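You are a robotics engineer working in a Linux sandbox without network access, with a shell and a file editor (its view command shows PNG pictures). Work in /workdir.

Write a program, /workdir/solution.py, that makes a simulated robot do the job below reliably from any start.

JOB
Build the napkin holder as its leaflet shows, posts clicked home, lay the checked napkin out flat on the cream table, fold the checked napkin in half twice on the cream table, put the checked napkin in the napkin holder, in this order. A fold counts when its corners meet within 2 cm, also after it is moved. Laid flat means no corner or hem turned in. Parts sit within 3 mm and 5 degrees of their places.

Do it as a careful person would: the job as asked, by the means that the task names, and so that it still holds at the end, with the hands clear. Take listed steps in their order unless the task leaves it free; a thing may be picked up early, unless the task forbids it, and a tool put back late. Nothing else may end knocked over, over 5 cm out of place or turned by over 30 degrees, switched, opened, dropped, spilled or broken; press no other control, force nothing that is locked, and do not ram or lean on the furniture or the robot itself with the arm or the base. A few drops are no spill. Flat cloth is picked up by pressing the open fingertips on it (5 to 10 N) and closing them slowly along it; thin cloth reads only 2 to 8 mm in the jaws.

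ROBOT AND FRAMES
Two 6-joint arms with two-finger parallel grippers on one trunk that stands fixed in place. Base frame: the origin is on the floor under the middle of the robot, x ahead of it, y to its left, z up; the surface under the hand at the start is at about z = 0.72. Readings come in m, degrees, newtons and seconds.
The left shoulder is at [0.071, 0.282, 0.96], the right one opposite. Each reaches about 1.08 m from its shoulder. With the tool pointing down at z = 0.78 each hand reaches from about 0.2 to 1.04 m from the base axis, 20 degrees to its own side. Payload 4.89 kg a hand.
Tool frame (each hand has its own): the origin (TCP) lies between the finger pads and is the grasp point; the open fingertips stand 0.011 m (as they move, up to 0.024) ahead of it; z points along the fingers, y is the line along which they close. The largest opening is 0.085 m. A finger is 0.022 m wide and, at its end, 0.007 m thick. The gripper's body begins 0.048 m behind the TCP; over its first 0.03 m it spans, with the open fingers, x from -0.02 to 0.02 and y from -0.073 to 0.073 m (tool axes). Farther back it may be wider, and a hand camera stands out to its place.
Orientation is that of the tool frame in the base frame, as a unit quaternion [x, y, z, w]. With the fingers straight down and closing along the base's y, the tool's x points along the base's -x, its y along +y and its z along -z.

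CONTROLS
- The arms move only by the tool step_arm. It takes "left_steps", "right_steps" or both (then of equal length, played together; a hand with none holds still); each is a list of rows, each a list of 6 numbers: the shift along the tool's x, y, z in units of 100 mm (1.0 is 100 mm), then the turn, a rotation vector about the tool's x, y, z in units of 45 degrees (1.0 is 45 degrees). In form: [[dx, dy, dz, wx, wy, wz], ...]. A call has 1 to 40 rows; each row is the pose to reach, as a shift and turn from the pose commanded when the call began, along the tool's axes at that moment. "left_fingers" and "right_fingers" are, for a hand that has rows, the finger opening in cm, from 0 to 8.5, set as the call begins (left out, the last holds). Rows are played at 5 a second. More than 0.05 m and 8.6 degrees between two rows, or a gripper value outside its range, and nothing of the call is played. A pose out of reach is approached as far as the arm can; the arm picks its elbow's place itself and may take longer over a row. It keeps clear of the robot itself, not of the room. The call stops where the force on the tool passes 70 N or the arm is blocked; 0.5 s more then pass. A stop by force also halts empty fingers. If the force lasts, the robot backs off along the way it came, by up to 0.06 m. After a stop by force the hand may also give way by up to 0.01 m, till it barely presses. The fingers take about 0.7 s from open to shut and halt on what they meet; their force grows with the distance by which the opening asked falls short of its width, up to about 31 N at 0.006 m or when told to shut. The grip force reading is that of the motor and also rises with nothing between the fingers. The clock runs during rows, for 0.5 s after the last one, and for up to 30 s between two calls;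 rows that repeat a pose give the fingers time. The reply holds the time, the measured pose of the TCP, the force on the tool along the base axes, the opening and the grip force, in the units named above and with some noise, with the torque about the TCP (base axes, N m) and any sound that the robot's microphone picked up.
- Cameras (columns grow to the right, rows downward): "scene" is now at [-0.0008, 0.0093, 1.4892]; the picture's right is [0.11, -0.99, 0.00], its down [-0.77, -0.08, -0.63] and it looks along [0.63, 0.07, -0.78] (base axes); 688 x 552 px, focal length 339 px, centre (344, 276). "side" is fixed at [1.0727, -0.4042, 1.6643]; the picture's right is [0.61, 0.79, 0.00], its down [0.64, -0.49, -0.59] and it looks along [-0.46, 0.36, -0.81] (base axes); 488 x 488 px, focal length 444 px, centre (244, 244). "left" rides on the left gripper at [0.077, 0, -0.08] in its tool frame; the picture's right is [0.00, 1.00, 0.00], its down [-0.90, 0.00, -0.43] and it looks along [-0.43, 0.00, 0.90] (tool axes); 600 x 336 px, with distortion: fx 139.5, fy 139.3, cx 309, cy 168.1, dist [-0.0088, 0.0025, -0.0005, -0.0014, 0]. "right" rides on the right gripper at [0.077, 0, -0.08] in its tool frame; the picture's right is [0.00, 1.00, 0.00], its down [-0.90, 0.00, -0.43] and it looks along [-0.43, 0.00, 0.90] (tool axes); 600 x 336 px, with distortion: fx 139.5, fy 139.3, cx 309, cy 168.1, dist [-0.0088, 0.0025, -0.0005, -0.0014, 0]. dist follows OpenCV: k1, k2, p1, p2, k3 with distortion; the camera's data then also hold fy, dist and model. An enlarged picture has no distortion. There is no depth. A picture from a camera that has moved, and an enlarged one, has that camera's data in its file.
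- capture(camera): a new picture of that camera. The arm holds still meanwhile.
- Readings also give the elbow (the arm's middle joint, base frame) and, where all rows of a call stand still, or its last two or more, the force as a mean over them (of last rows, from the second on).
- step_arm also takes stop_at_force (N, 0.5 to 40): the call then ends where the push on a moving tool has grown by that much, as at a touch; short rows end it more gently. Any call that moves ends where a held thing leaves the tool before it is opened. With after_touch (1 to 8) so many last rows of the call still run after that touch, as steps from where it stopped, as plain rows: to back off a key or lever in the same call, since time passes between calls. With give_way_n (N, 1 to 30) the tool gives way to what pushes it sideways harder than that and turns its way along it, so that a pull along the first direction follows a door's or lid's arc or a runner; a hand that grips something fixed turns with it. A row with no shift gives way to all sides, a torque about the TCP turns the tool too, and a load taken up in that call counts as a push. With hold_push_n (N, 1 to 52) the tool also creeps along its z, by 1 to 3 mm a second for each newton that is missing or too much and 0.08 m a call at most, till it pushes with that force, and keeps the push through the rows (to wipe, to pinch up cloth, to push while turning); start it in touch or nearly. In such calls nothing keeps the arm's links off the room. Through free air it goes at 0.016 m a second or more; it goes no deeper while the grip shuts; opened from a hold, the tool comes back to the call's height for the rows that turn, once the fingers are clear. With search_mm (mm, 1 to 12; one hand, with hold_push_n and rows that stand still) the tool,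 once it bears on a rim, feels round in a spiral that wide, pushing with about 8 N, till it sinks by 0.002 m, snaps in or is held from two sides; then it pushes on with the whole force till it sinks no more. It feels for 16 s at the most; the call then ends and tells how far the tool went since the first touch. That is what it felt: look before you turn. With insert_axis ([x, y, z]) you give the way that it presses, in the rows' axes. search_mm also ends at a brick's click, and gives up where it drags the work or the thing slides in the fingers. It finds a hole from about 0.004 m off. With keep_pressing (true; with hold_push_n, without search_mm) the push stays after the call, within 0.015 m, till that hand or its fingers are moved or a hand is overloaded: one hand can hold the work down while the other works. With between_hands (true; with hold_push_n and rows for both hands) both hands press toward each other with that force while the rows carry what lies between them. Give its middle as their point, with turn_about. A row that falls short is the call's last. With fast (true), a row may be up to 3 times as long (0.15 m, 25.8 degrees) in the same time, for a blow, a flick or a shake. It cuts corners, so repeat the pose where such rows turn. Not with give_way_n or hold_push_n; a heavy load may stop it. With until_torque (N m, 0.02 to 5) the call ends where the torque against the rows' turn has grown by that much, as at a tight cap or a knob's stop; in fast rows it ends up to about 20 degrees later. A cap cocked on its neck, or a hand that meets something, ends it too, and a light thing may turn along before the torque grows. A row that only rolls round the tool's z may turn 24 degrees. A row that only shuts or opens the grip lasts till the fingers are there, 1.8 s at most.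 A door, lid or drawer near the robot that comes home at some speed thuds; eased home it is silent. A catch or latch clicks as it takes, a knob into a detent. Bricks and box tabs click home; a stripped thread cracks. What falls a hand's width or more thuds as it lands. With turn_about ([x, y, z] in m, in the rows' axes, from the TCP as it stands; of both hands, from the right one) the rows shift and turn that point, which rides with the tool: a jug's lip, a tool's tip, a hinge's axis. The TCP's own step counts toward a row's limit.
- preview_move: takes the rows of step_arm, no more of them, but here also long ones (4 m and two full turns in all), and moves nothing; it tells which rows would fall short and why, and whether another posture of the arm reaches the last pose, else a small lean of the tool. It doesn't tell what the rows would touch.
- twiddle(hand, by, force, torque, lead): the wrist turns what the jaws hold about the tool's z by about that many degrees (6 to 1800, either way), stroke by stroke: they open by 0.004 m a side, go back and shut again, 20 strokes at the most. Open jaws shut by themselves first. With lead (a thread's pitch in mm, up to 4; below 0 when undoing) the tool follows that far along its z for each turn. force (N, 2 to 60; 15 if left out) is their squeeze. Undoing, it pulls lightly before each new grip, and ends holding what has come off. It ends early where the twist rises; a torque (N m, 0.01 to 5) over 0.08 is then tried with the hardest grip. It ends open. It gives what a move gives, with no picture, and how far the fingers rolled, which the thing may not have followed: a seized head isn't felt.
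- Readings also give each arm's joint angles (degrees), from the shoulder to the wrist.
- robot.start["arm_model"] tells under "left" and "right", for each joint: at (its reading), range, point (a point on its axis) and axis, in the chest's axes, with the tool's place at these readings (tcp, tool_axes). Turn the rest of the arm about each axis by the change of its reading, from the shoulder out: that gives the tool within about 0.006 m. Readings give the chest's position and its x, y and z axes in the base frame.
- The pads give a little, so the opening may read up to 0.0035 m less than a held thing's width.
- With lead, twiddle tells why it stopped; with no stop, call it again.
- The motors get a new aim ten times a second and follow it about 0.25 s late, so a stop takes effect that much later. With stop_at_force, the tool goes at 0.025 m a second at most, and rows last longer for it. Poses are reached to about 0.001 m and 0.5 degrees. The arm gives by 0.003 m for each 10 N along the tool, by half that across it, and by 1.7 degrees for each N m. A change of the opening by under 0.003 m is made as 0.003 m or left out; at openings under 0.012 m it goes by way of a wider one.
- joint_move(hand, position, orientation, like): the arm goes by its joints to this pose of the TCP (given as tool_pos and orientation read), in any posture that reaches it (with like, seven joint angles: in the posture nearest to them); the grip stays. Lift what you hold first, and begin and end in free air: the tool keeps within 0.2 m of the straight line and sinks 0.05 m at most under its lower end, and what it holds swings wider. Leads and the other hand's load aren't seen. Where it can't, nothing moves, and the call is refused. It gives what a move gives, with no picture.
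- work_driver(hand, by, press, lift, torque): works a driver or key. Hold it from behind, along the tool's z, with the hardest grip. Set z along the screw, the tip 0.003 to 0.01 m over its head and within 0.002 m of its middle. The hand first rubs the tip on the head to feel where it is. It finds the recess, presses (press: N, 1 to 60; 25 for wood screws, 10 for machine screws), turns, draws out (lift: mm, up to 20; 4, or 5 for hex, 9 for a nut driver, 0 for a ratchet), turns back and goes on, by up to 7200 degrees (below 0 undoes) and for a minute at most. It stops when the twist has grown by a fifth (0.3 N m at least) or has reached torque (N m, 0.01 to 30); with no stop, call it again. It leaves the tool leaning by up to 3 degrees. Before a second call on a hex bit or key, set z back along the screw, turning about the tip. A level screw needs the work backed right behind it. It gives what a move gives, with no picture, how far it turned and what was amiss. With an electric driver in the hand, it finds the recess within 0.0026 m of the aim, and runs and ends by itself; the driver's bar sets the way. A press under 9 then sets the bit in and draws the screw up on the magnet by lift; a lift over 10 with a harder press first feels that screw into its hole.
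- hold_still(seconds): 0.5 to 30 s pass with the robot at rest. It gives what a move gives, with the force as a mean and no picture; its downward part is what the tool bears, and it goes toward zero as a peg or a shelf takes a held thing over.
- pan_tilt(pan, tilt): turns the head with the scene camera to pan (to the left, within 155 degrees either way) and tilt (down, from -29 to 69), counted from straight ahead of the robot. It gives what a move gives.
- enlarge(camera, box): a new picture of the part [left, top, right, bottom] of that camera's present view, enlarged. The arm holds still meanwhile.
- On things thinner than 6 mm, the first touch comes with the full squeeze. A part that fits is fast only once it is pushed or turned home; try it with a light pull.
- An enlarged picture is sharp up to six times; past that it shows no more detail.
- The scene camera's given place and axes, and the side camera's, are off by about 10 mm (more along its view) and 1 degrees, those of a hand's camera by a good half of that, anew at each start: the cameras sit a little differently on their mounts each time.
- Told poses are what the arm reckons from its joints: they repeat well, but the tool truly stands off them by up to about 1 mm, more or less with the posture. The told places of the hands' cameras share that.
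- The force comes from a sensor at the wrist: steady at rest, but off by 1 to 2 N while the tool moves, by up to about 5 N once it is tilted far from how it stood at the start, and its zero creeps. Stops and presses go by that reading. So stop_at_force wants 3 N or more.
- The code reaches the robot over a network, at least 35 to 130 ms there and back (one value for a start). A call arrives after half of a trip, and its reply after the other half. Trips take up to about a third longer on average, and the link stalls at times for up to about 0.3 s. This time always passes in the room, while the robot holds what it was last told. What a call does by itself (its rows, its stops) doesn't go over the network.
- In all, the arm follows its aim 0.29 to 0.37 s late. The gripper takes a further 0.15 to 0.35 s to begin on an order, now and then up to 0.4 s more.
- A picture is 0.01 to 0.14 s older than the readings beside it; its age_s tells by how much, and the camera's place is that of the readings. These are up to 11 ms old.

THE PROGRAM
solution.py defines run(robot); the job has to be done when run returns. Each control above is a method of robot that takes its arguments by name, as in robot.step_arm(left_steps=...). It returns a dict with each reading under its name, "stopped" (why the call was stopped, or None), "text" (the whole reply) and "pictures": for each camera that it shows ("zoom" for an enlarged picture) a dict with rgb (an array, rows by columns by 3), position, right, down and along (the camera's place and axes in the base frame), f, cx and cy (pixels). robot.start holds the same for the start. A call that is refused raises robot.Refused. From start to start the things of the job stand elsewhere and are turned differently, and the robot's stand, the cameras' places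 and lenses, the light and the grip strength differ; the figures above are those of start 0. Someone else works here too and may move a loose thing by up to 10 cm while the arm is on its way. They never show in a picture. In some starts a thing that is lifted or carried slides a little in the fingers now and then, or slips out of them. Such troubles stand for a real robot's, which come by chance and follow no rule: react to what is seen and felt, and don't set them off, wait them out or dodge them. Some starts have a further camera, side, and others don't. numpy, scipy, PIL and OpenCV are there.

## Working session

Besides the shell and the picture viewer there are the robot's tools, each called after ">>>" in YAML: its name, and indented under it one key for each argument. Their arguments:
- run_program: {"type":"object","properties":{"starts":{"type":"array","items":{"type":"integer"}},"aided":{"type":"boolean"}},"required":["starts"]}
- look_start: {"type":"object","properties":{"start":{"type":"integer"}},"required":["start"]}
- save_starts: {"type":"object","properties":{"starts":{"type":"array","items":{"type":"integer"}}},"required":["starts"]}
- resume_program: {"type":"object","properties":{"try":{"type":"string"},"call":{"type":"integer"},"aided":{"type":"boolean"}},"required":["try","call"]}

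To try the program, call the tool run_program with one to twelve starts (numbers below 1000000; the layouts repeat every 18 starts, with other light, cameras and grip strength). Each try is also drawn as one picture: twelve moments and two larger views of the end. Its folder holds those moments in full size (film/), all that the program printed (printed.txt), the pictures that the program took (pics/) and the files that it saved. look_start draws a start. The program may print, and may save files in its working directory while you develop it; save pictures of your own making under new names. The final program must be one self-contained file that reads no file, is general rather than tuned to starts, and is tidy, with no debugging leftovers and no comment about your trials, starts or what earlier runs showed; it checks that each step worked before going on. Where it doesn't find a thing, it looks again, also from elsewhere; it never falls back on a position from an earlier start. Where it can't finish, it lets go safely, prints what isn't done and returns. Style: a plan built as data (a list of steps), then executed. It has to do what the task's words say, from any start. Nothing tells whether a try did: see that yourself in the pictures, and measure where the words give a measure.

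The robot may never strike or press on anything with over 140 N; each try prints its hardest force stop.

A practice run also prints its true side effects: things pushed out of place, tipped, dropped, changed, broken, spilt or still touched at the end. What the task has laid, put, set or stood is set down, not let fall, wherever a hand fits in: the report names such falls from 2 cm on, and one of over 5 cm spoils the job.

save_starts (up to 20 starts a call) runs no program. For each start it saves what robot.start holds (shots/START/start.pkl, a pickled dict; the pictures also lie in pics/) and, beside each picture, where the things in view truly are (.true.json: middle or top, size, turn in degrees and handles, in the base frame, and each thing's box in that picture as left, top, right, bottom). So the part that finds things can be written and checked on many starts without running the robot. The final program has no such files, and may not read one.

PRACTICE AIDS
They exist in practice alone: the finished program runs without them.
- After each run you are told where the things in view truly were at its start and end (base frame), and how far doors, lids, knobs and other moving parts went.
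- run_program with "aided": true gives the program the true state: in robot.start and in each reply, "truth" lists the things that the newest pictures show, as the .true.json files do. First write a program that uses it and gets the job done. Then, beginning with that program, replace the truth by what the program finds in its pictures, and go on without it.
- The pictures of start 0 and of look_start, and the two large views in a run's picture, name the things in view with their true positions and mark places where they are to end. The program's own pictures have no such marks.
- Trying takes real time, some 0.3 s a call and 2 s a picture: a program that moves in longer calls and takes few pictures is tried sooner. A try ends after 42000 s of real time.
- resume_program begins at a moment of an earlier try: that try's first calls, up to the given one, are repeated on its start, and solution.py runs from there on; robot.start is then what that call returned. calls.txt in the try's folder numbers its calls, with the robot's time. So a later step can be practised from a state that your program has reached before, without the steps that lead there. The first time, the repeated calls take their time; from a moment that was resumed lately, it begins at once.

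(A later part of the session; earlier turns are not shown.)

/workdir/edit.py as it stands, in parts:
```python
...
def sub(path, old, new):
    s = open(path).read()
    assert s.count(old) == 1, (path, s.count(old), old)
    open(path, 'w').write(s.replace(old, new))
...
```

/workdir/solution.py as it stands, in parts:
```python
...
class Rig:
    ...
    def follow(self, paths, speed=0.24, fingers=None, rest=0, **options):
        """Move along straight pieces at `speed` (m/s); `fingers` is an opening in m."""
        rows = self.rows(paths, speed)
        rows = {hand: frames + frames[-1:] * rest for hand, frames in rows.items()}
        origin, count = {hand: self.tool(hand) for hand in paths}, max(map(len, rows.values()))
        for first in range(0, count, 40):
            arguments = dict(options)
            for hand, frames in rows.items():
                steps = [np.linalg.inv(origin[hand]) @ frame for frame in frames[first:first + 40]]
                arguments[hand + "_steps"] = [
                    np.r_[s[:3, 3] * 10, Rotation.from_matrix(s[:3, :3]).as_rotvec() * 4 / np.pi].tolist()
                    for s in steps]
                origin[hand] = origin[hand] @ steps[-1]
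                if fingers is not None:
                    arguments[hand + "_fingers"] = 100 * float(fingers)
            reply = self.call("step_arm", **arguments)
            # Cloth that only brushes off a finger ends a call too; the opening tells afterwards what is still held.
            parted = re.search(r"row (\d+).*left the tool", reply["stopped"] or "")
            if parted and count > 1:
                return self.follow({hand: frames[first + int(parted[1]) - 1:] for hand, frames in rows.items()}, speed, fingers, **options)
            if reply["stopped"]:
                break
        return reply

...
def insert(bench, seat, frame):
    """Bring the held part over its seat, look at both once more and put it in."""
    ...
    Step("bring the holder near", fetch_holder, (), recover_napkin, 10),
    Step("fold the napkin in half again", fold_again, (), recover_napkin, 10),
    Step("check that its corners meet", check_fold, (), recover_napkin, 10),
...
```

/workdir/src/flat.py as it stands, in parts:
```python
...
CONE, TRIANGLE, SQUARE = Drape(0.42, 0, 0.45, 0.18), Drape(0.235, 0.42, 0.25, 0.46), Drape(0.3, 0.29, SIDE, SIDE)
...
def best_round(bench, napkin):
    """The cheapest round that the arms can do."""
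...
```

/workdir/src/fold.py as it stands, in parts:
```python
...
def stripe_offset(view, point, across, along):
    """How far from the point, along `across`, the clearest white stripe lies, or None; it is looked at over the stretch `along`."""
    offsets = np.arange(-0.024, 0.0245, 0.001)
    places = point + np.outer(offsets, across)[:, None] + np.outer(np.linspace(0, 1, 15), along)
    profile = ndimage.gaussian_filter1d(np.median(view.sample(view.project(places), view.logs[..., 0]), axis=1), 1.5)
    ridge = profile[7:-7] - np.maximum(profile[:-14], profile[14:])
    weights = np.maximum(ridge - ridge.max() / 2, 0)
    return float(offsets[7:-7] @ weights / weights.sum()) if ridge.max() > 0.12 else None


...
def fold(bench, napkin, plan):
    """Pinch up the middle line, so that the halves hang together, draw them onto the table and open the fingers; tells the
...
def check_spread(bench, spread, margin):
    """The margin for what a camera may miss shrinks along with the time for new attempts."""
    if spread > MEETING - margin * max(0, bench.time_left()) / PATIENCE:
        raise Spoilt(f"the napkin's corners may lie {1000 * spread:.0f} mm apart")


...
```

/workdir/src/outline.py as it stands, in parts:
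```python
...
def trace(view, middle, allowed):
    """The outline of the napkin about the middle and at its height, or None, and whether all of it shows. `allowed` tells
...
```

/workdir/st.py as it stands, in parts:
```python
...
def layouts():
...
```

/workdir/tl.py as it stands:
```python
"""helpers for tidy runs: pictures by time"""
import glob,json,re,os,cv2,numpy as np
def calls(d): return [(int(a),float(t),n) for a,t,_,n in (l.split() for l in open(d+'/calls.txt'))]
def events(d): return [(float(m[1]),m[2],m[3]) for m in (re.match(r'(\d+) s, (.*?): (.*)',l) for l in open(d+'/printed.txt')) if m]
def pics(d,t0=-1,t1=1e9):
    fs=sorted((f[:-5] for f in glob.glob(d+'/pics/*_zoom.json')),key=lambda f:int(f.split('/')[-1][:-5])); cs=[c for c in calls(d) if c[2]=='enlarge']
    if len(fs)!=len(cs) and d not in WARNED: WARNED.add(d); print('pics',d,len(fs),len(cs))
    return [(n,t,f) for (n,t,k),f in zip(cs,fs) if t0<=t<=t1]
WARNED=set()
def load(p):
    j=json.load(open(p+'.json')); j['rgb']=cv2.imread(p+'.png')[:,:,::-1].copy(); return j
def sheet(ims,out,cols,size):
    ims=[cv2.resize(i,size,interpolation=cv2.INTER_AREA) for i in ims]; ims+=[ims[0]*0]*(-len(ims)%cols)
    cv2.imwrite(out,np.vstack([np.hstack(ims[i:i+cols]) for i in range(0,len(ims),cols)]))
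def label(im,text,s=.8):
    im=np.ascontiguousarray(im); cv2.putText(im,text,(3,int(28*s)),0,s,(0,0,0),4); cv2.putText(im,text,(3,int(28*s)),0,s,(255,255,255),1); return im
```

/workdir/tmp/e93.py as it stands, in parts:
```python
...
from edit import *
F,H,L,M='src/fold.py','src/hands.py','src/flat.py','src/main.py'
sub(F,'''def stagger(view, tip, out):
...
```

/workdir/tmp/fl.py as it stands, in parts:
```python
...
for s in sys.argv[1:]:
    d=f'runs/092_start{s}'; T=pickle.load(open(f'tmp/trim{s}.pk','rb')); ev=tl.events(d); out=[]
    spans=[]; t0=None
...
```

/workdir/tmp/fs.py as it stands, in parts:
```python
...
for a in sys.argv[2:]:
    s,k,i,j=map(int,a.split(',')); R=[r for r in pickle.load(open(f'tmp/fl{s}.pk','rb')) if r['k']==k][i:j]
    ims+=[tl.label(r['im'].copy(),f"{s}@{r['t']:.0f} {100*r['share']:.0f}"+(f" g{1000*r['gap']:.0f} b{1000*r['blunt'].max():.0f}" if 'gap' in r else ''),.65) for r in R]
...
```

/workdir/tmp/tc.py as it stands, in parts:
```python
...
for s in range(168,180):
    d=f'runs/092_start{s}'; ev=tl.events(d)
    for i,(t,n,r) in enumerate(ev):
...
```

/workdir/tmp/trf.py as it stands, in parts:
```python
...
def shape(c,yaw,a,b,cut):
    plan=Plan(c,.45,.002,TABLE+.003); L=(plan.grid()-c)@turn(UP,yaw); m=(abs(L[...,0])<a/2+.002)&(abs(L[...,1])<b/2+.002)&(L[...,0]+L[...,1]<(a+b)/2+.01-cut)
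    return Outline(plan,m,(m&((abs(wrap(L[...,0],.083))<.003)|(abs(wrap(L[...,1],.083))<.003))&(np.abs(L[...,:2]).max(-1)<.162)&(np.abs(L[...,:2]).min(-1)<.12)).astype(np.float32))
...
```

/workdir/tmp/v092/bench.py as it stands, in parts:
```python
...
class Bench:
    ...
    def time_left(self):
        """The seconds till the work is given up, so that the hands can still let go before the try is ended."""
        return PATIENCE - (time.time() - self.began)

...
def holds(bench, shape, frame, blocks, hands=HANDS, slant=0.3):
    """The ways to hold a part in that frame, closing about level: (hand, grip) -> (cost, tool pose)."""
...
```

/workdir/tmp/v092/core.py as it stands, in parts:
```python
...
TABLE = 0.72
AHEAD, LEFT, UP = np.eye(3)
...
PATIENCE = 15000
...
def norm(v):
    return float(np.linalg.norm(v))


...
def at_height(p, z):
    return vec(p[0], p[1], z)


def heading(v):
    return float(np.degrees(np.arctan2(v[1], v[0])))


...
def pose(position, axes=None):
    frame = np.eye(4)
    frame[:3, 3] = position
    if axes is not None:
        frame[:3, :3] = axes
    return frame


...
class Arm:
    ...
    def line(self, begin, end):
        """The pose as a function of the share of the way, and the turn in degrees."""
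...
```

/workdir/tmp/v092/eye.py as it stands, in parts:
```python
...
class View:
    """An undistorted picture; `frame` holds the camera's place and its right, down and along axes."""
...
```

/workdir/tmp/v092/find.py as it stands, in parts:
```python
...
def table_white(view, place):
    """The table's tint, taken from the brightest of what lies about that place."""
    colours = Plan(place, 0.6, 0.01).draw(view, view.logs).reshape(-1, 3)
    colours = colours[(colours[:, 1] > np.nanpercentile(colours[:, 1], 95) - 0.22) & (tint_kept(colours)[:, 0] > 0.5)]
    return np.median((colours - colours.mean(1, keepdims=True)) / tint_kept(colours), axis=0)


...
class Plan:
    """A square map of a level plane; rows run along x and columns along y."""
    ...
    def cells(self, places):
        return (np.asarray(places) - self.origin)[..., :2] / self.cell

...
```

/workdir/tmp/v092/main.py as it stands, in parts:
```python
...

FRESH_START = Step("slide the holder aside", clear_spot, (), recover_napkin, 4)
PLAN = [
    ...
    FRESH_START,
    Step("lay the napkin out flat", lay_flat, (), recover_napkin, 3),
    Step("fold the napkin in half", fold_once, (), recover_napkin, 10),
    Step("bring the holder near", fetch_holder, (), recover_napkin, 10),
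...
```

View /workdir/tmp/k.png

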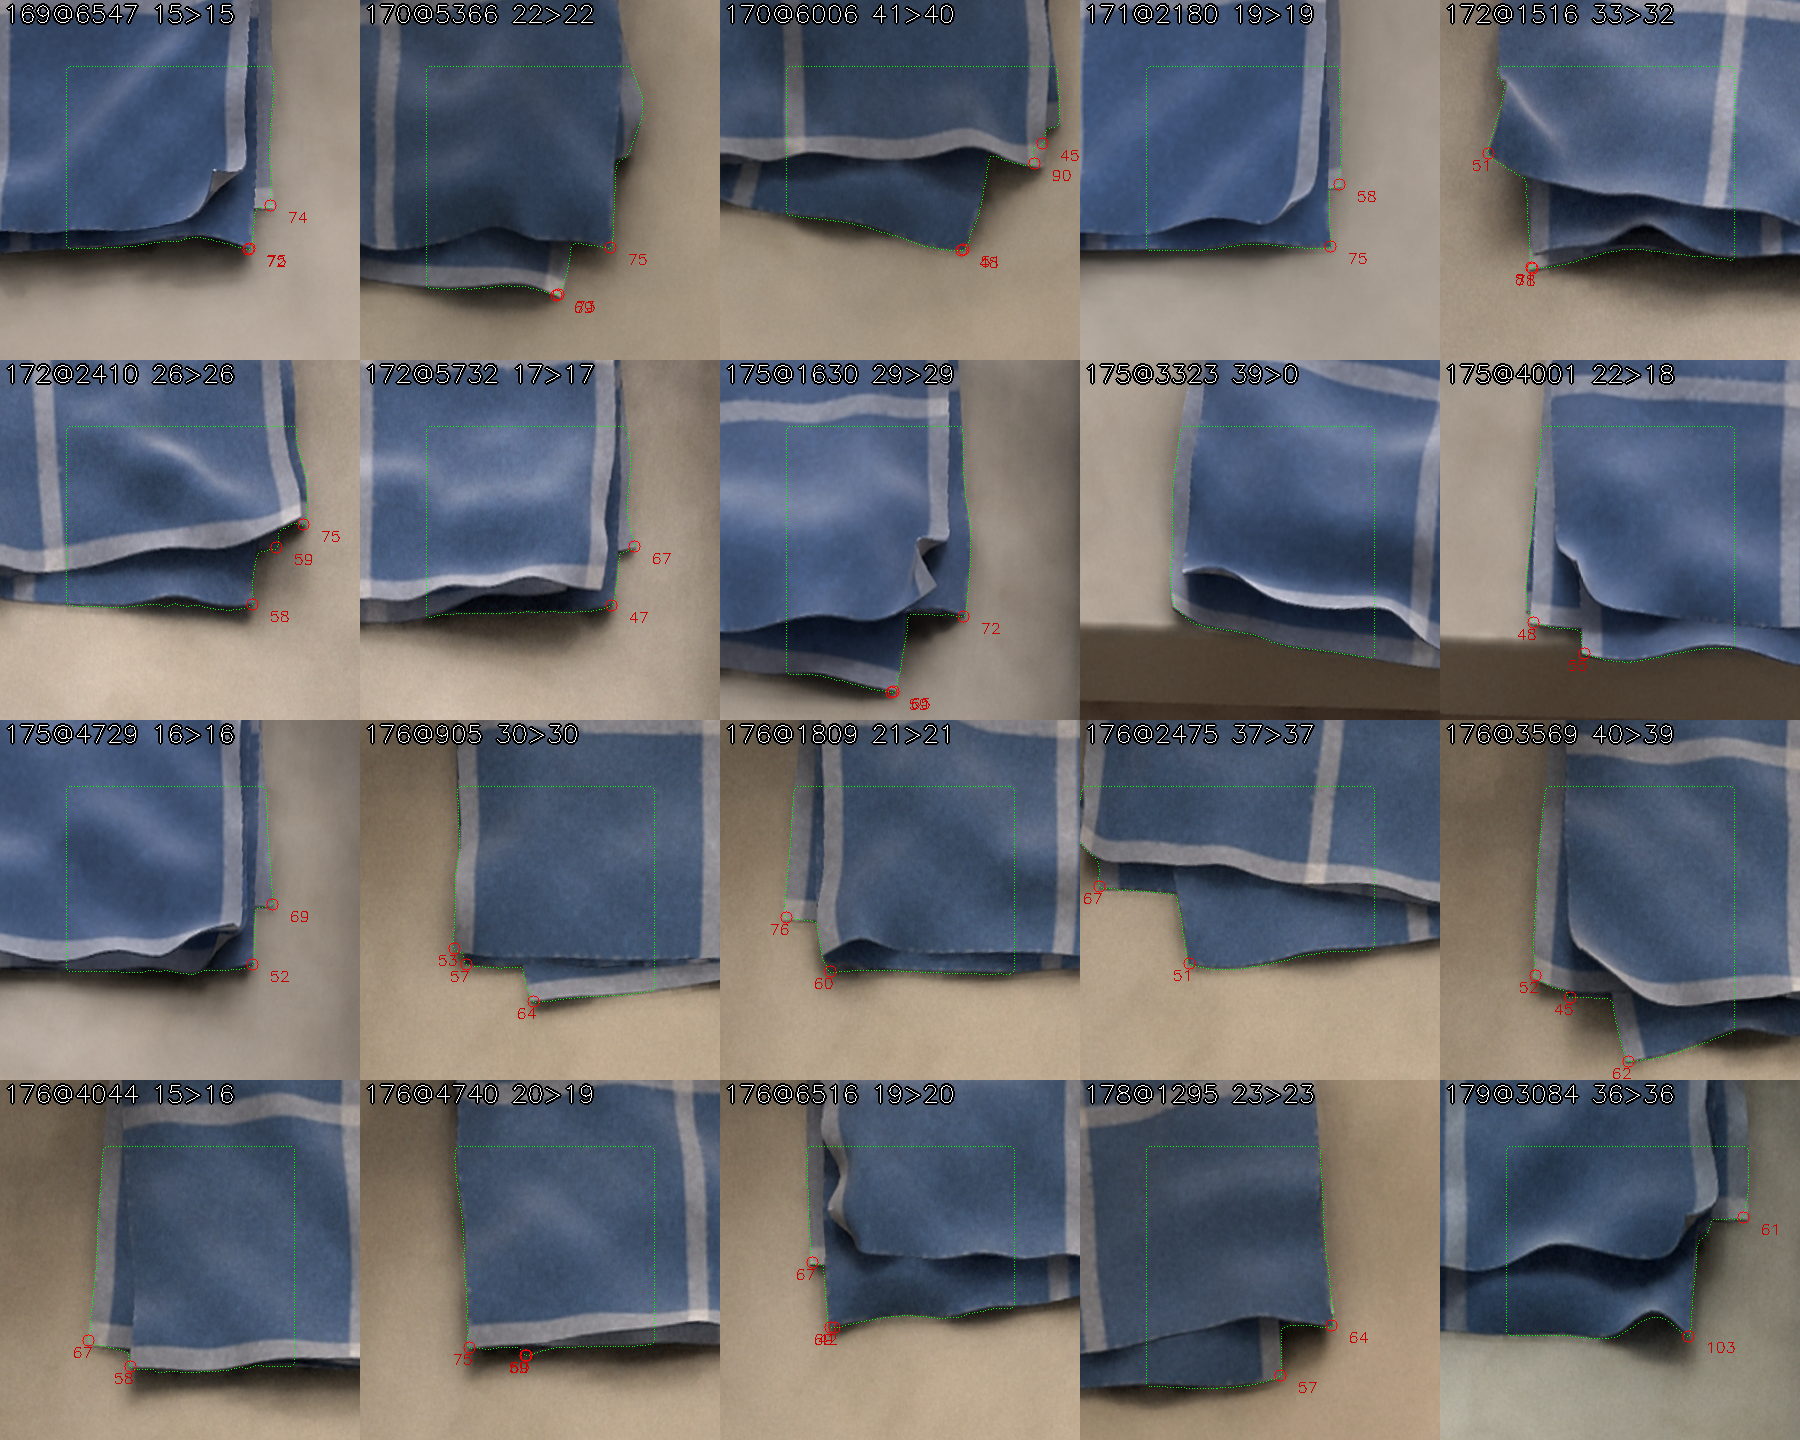

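```bash
cd /workdir; cat > tmp/rb.py <<'E'
import sys; sys.path.insert(0,'.')
import tl,pickle
from solution import *
T2={'170@5366','170@6006','172@1516','172@2410','175@1630','175@4001','176@905','176@2475','176@3569','176@4740','178@1295'}
ims=[]
for s in range(168,180):
    d=f'runs/092_start{s}'; ev=tl.events(d); C=tl.calls(d)
    for i,(t,n,r) in enumerate(ev):
        if n=='fold the napkin in half again':
            t0=ev[i-1][0]; P=tl.pics(d,t0+3,t-3); cs=[c for c in C if c[0]>P[-1][0] and c[1]<t+.5 and c[2]=='step_arm']
            res=ev[i+1] if r=='done' else (t,n,r); key=f'{s}@{res[0]:.0f}'
            print(key,'pics',len(P),'bites %.1f'%((len(cs)-9+2)/5),re.sub(r'\D','',res[2]) or res[2][:20],'SKEW'*(key in T2))
            if key in T2 or key in('174@1216','173@1264','179@1375') or (r=='done' and res[2]=='done' and s in(173,174,178)):
                for _,_,p in P[-2:]: ims.append(tl.label(cv2.resize(cv2.imread(p+'.png'),(320,300)),key+' S'*(key in T2)))
tl.sheet(ims,'tmp/k.png',6,(320,300))
E
python3 tmp/rb.py
```

```text
168@1695 pics 3 bites 1.8 done 
168@2469 pics 3 bites 2.8 done 
168@3860 pics 3 bites 1.8 done 
168@4442 pics 3 bites 2.4 done 
169@918 pics 3 bites 0.6 done 
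169@4769 pics 3 bites 1.8 done 
169@6547 pics 3 bites 1.8 15 
170@1114 pics 6 bites 4.8 the fingers do not c 
170@2272 pics 3 bites 1.8 done 
170@5366 pics 3 bites 3.6 22 SKEW
170@6006 pics 3 bites 4.8 41 SKEW
171@2180 pics 3 bites 1.8 19 
172@1516 pics 3 bites 2.8 33 SKEW
172@2410 pics 3 bites 2.8 26 SKEW
172@3914 pics 6 bites 4.8 the fingers do not c 
172@4989 pics 3 bites 1.8 done 
172@5732 pics 3 bites 2.8 17 
172@6927 pics 3 bites 3.8 done 
173@1264 pics 3 bites 0.6 done 
173@2381 pics 3 bites 4.8 done 
173@3686 pics 3 bites 1.8 done 
173@4560 pics 3 bites 2.8 done 
174@1200 pics 3 bites 0.8 done 
175@1630 pics 3 bites 1.8 29 SKEW
175@2289 pics 3 bites 0.8 done 
175@3323 pics 3 bites 0.8 39 
175@4001 pics 3 bites 1.8 22 SKEW
175@4729 pics 3 bites 2.8 16 
176@905 pics 3 bites 1.8 30 SKEW
176@1809 pics 3 bites 1.8 21 
176@2475 pics 6 bites 3.4 37 SKEW
176@3569 pics 3 bites 1.8 40 SKEW
176@4044 pics 3 bites 3.8 15 
176@4740 pics 3 bites 0.8 20 SKEW
176@5531 pics 6 bites 5.0 the fingers do not c 
176@6516 pics 6 bites 2.4 19 
177@2494 pics 3 bites 1.8 done 
177@3159 pics 3 bites 0.8 done 
178@1295 pics 3 bites 4.6 23 SKEW
178@2226 pics 3 bites 2.8 done 
179@1367 pics 3 bites 3.8 done 
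179@3084 pics 3 bites 2.8 36 
```

View /workdir/tmp/k.png

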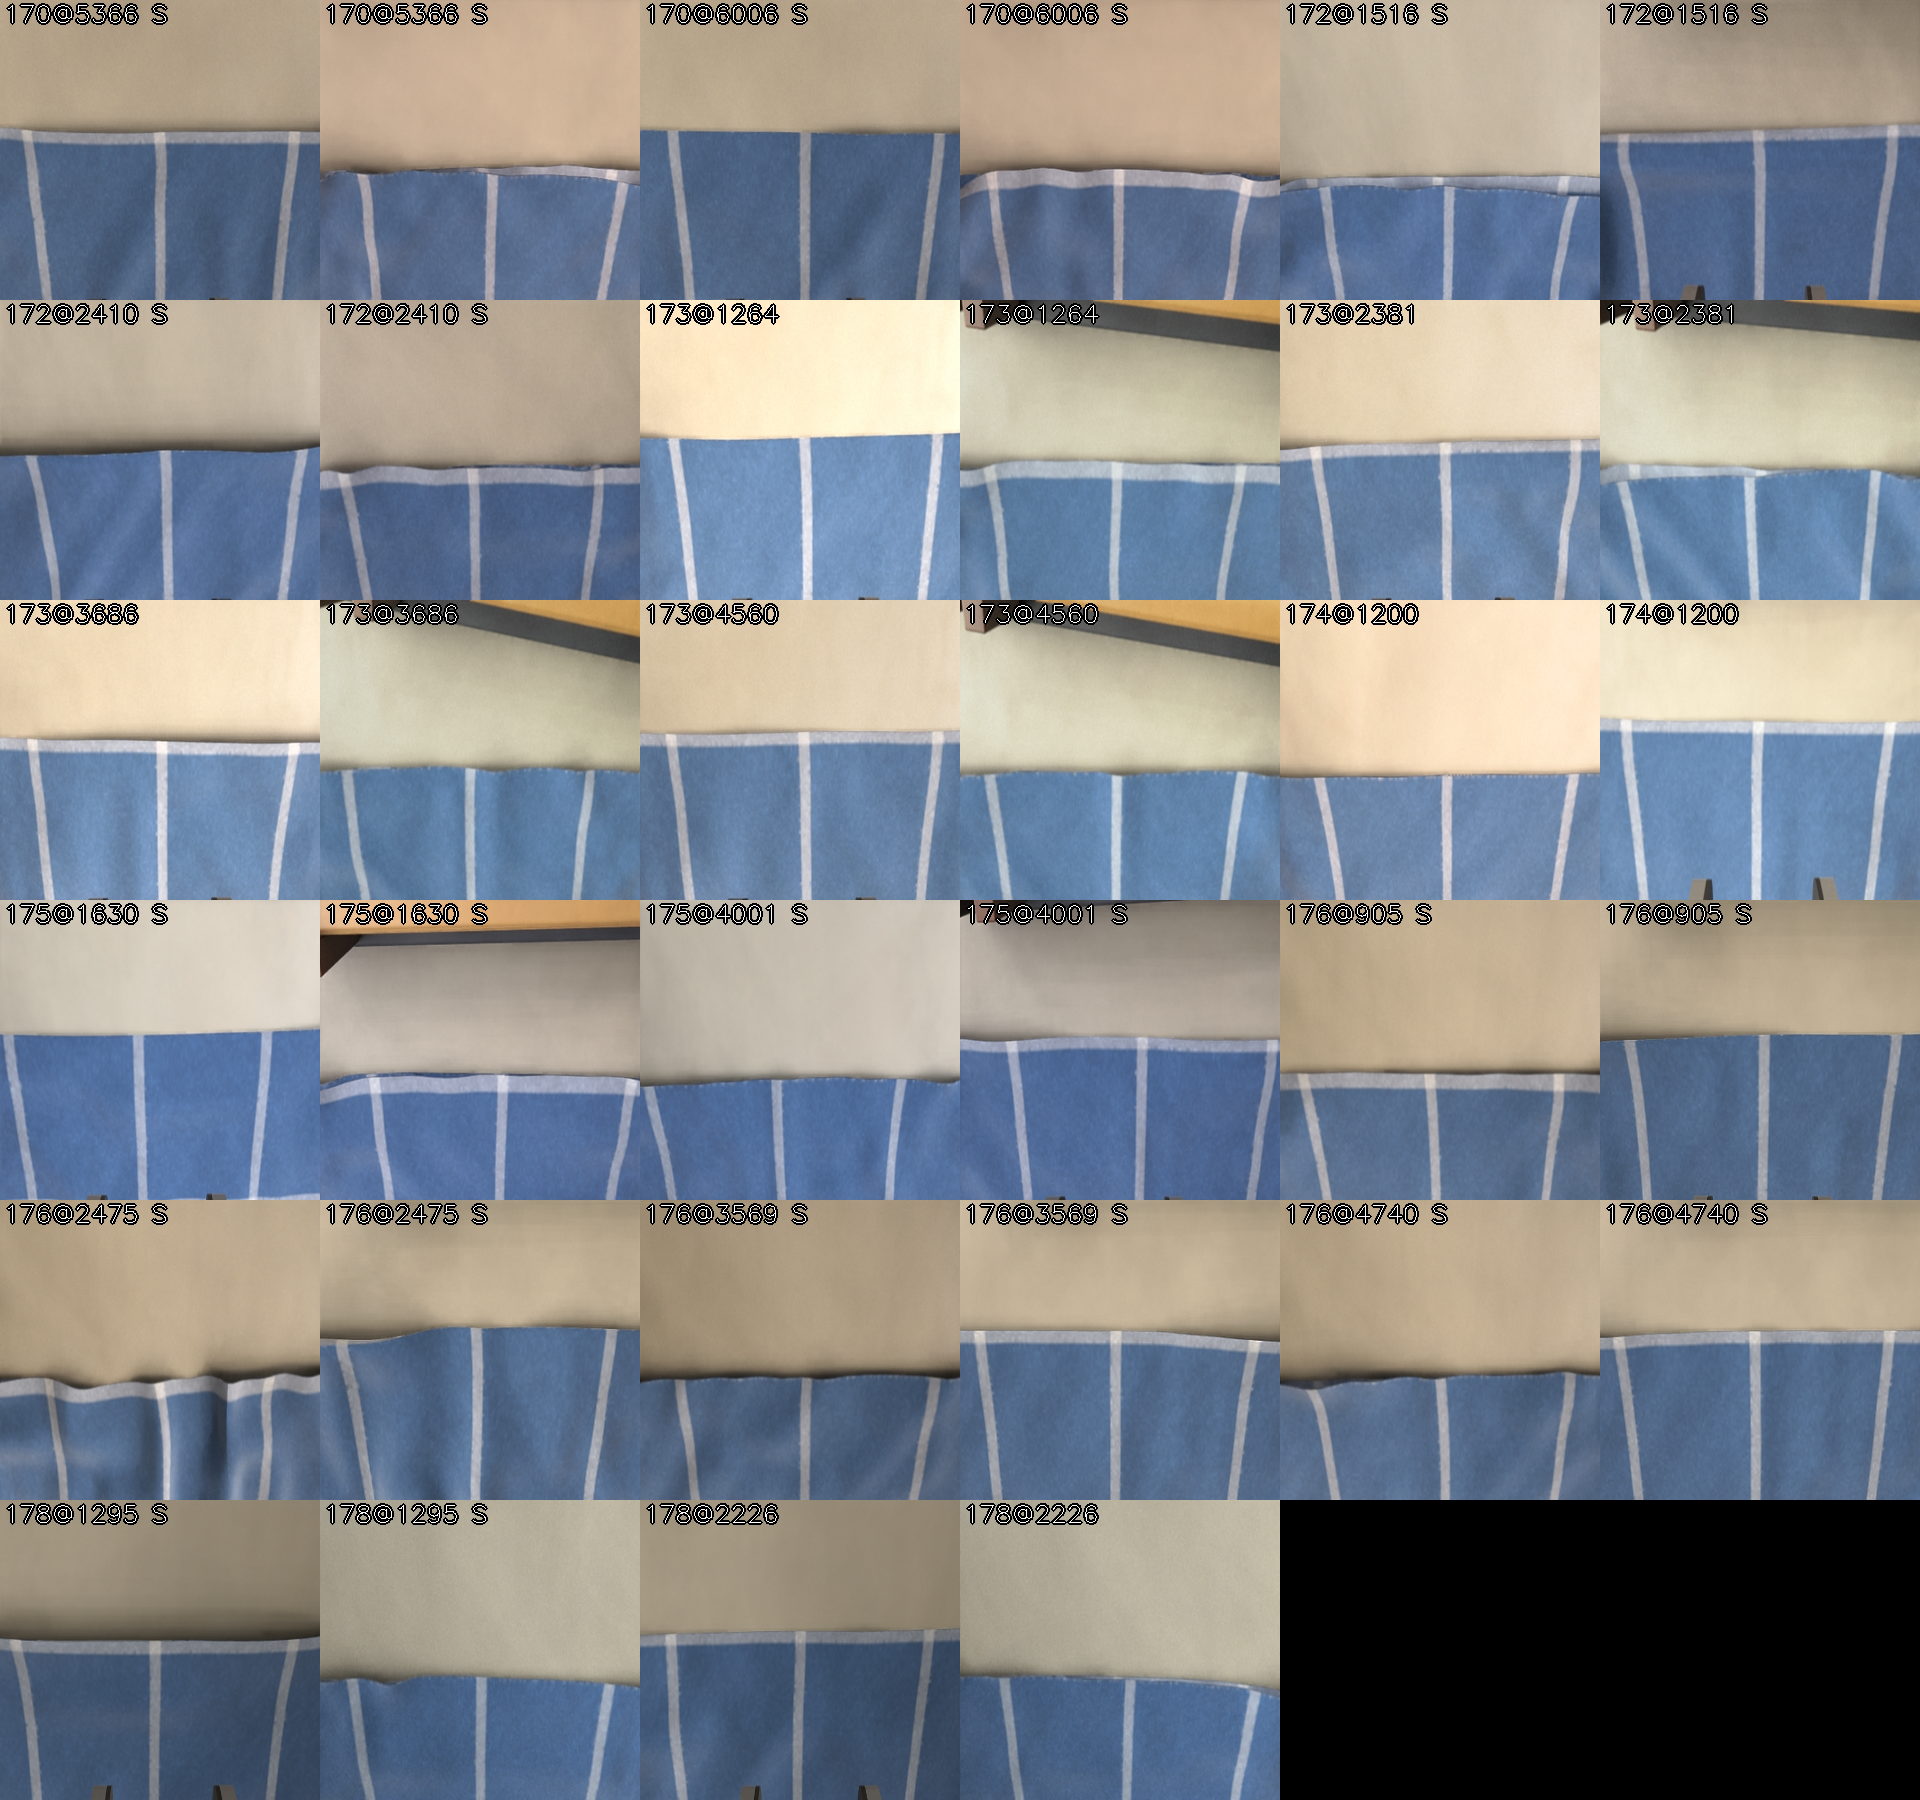

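```bash
cd /workdir; python3 - <<'E'
from edit import *
F,M='src/fold.py','src/main.py'
sub(F,"margin * max(0, bench.time_left()) / PATIENCE","margin * np.clip(bench.time_left() / 10000, 0, 1)")
sub(F,"shrinks along with the time for new attempts","shrinks as the time for new attempts runs out")
sub(F,"np.arange(-0.024, 0.0245, 0.001)","np.arange(-0.032, 0.0325, 0.001)")
s=open(M).read().replace("recover_napkin, 10)","recover_napkin, 25)").replace("recover_napkin, 3)","recover_napkin, 6)").replace("recover_napkin, 4)","recover_napkin, 6)"); open(M,'w').write(s)
E
./strip.py; cat > tmp/cg.py <<'E'
import sys; sys.path.insert(0,'.')
from st import *
import tl
L=layouts(); ims=[]
for s,k,idx in ((170,2,(4,6,7,8,12)),(171,1,(3,5,6,8,10)),(175,5,(1,3,5,9,12)),(179,2,(28,29,35,40,41)),(171,2,(14,17,21,24))):
    R=[r for r in pickle.load(open(f'tmp/fl{s}.pk','rb')) if r['k']==k]; d=f'runs/092_start{s}'; T=pickle.load(open(f'tmp/trim{s}.pk','rb')); P={n:p for n,t,p in tl.pics(d)}
    for i in idx:
        r=R[i]; j=tl.load(P[r['n']]); v=View(j); w=table_white(v,v.place); h=min(T,key=lambda h:norm(np.diff(T[h][1]-w))); v=View(j,*T[h]); v.fingers=[(None,pose(v.place,np.diag([0,0,-1.])))]
        nap,_=trace(v,at_height(r['mid'],TABLE),lambda p:np.ones(p.shape[:-1],bool)); b=L[s%18]; im=r['im'].copy(); pl=Plan(nap.middle,.24,.0016,TABLE+.003); txt=''
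        for cones,col in ((2,(0,0,255)),(3,(0,200,0)),(4,(0,255,255)),(5,(255,0,255))):
            b.rounds=[CONE]*cones; b.trail=LEFT*(-1)**i; b.hems=[]; b.missed=[]
            if s==179 and i==41: b.rounds+=[TRIANGLE]*2; b.trail=-AHEAD
            t=time.time(); p=best_round(b,nap)
            for hold in p.grasp.holds.values():
                a,c=(tuple(int(x) for x in pl.cells(hold.point+hold.across*e*hold.bite/2)[::-1]) for e in (1,-1)); cv2.line(im,a,c,col,2)
            txt+=f" {'CTS'[(CONE,TRIANGLE,SQUARE).index(p.grasp.shape)]}{p.spin:.0f}/{heading(p.landing.way):.0f}"
        print(s,i,txt,round(time.time()-t,1)); ims.append(tl.label(im,f'{s}/{i}'))
tl.sheet(ims,'tmp/k.png',6,(300,300))
E
export OMP_NUM_THREADS=1 OPENBLAS_NUM_THREADS=1; time (timeout 170 python3 tmp/cg.py > tmp/a.txt 2>&1; U=1 N=7 timeout 130 python3 mock.py 7 >> tmp/a.txt 2>&1 ) & U=1 N=7 timeout 170 python3 mock.py 9 > tmp/b.txt 2>&1; wait; cat tmp/a.txt tmp/b.txt | cut -c1-200
```

```text
undefined set()
unused top []
unused attrs set()
2877 lines; long []
170 4  C-26/-90 C-47/-90 C-26/90 C64/-90 0.4
170 6  C2/-90 C-27/-90 C2/90 C80/-90 0.5
170 7  C2/90 C23/-90 C2/-90 C-80/-90 0.4
170 8  C2/-90 C-24/-90 C2/90 C92/-90 0.3
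170 12  C-28/-90 C-54/-90 C-28/90 C62/-90 0.5
171 3  C-13/90 C-5/90 C-13/-90 C-103/-90 0.4
171 5  C-5/90 C-25/90 C-5/-90 C-95/-90 0.8
171 6  C-6/-90 C-10/-90 C-6/90 C84/-90 0.4
171 8  C-19/-90 C-45/-90 C-19/90 C71/-90 0.5
171 10  C-2/-90 C6/-90 C-2/90 C88/-90 0.4
175 1  C-1/90 C-18/60 C-1/-90 C89/90 0.4
175 3  C24/90 C5/-90 C-5/-90 C-74/-90 0.5
175 5  C-140/-90 C24/-90 C33/-90 C-57/-90 0.4
175 9  C155/-90 C-20/-90 C-25/-90 C65/90 0.4
175 12  C26/-90 C-144/-90 C26/90 C116/-90 0.4
179 28  C-4/-90 C-26/-90 C-4/90 C86/-90 0.4
179 29  C-4/90 C-30/90 C-4/-90 C-94/-90 0.4
179 35  C-46/90 C44/-90 C-46/-90 C44/90 0.5
179 40  T-5/0 T-5/0 T-5/0 T-5/0 0.4
179 41  S0/0 S0/0 S0/0 S0/0 1.7
171 14  T-14/180 T-14/180 T-14/180 T-14/180 0.5
171 17  T-2/180 T-2/180 T-2/180 T-2/180 0.5
171 21  C-3/90 C87/-90 C-3/-90 C-93/-90 0.4
171 24  T14/180 T14/180 T14/180 T14/180 0.5
Traceback (most recent call last):
  File "/workdir/mock.py", line 92, in <module>
    for n in map(int,sys.argv[1:]) if sys.argv[1:] else BASES: test(n)
                                                               ~~~~^^^
  File "/workdir/mock.py", line 84, in test
    for step in PLAN[9:]: g[step.action.__name__](b,*step.arguments)
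                          ~~~~~~~~~~~~~~~~~~~~~~~^^^^^^^^^^^^^^^^^^^
  File "fold.py", line 408, in check_stowed
TypeError: test.<locals>.<lambda>() takes 3 positional arguments but 4 were given
Traceback (most recent call last):
  File "/workdir/mock.py", line 92, in <module>
    for n in map(int,sys.argv[1:]) if sys.argv[1:] else BASES: test(n)
                                                               ~~~~^^^
  File "/workdir/mock.py", line 84, in test
    for step in PLAN[9:]: g[step.action.__name__](b,*step.arguments)
                          ~~~~~~~~~~~~~~~~~~~~~~~^^^^^^^^^^^^^^^^^^^
  File "fold.py", line 408, in check_stowed
TypeError: test.<locals>.<lambda>() takes 3 positional arguments but 4 were given
real	1m35.539s
user	1m31.214s
sys	0m0.568s
```

View /workdir/tmp/k.png

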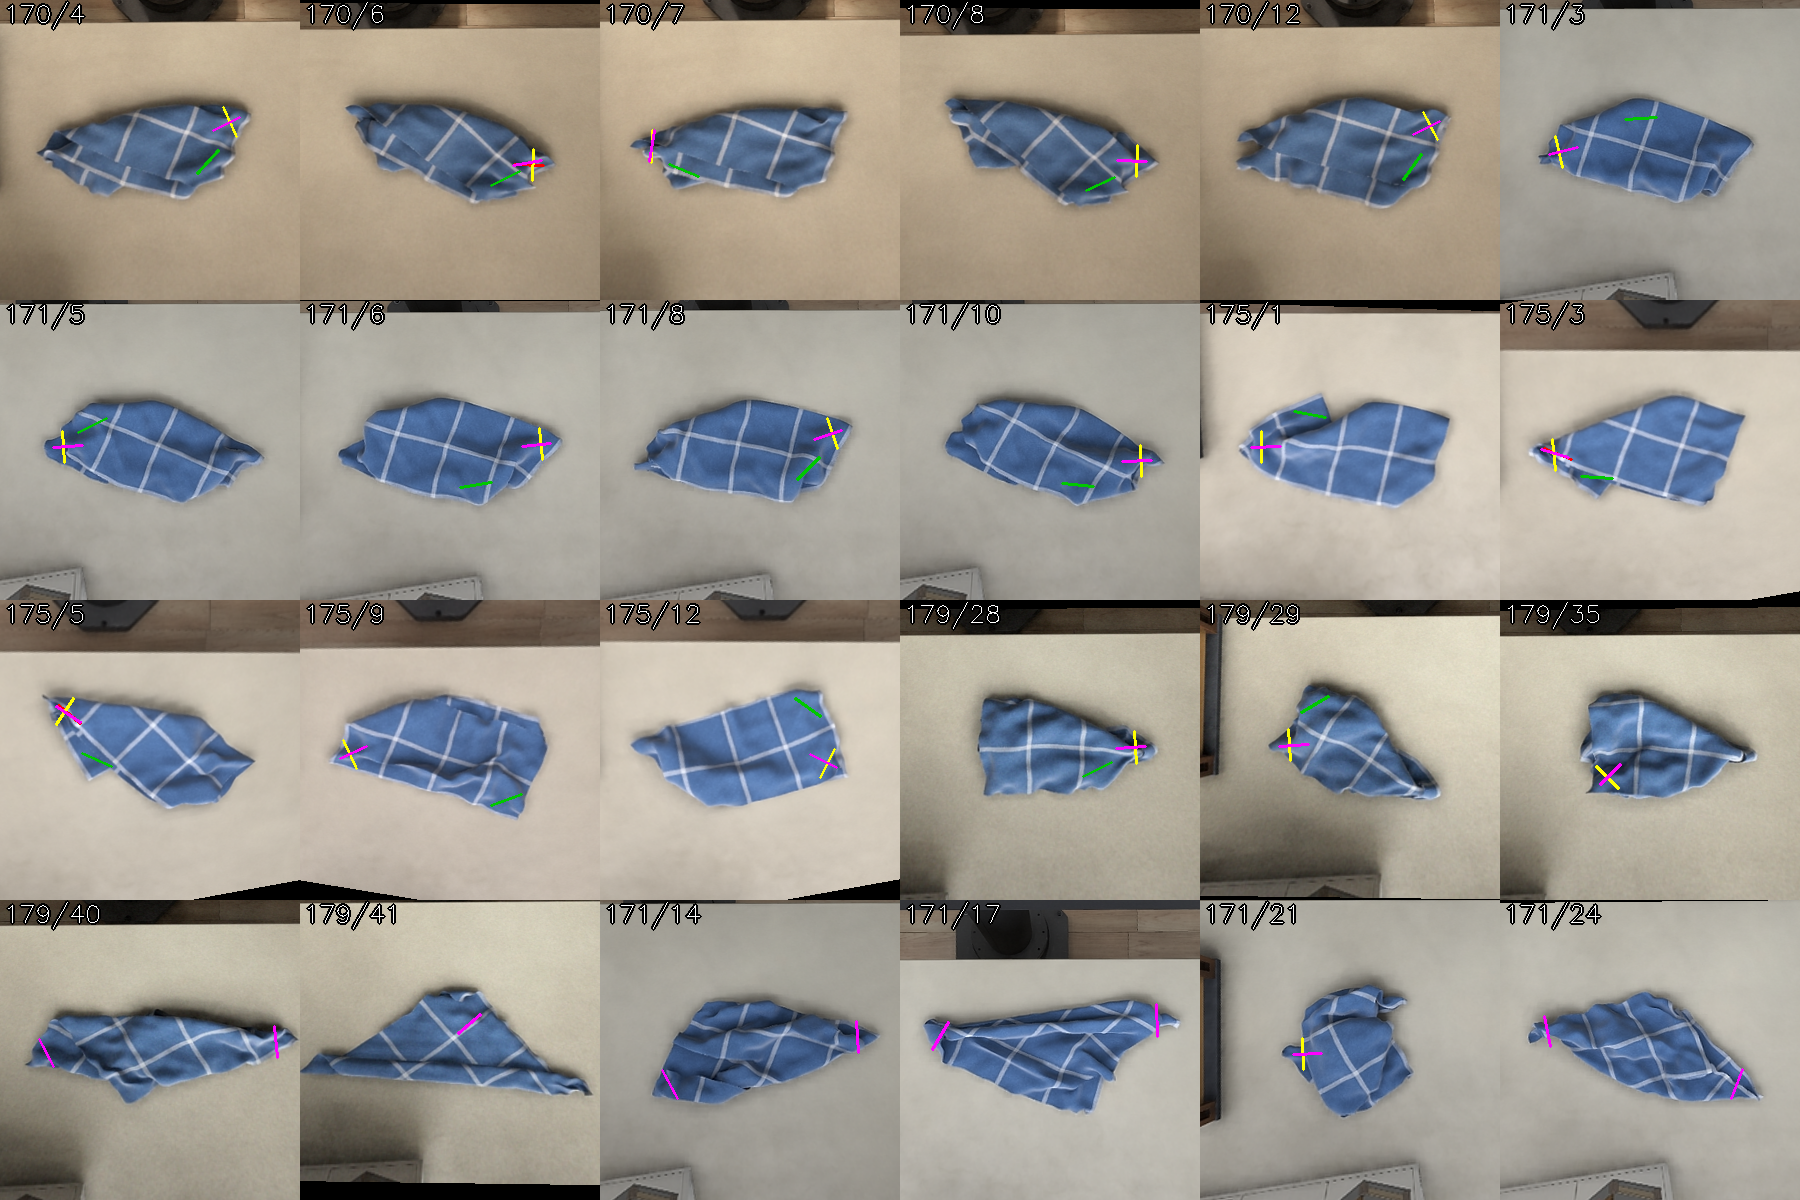

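```bash
cd /workdir && mkdir -p tmp/v093 && cp src/{core,eye,fit,find,outline,bench,build,hands,room,flat,fold,dev,main,dev2}.py tmp/v093 && grep -n "PATIENCE" src/*.py solution.py && wc -l solution.py && python3 -c "import ast;ast.parse(open('solution.py').read());print('ok')" && ls runs | tail -3
```

```text
src/bench.py:68:        return PATIENCE - (time.time() - self.began)
src/core.py:19:PATIENCE = 15000
solution.py:19:PATIENCE = 15000
solution.py:875:        return PATIENCE - (time.time() - self.began)
2876 solution.py
ok
092_start177
092_start178
092_start179
```

```bash
cd /workdir && cp solution.py tmp/solution_before.py && ./strip.py && cmp solution.py tmp/solution_before.py && cp solution.py tmp/v093/solution.py && python3 -c "
import importlib.util
s=importlib.util.spec_from_file_location('s','solution.py');m=importlib.util.module_from_spec(s);s.loader.exec_module(m);print(m.run)"; python3 -m pyflakes solution.py 2>&1 | head; grep -n -i -E "truth|open\(|imwrite|pickle" solution.py | head
```

```text
undefined set()
unused top []
unused attrs set()
2877 lines; long []
<function run at 0x7fda28e5a340>
python3.13: No module named pyflakes
```

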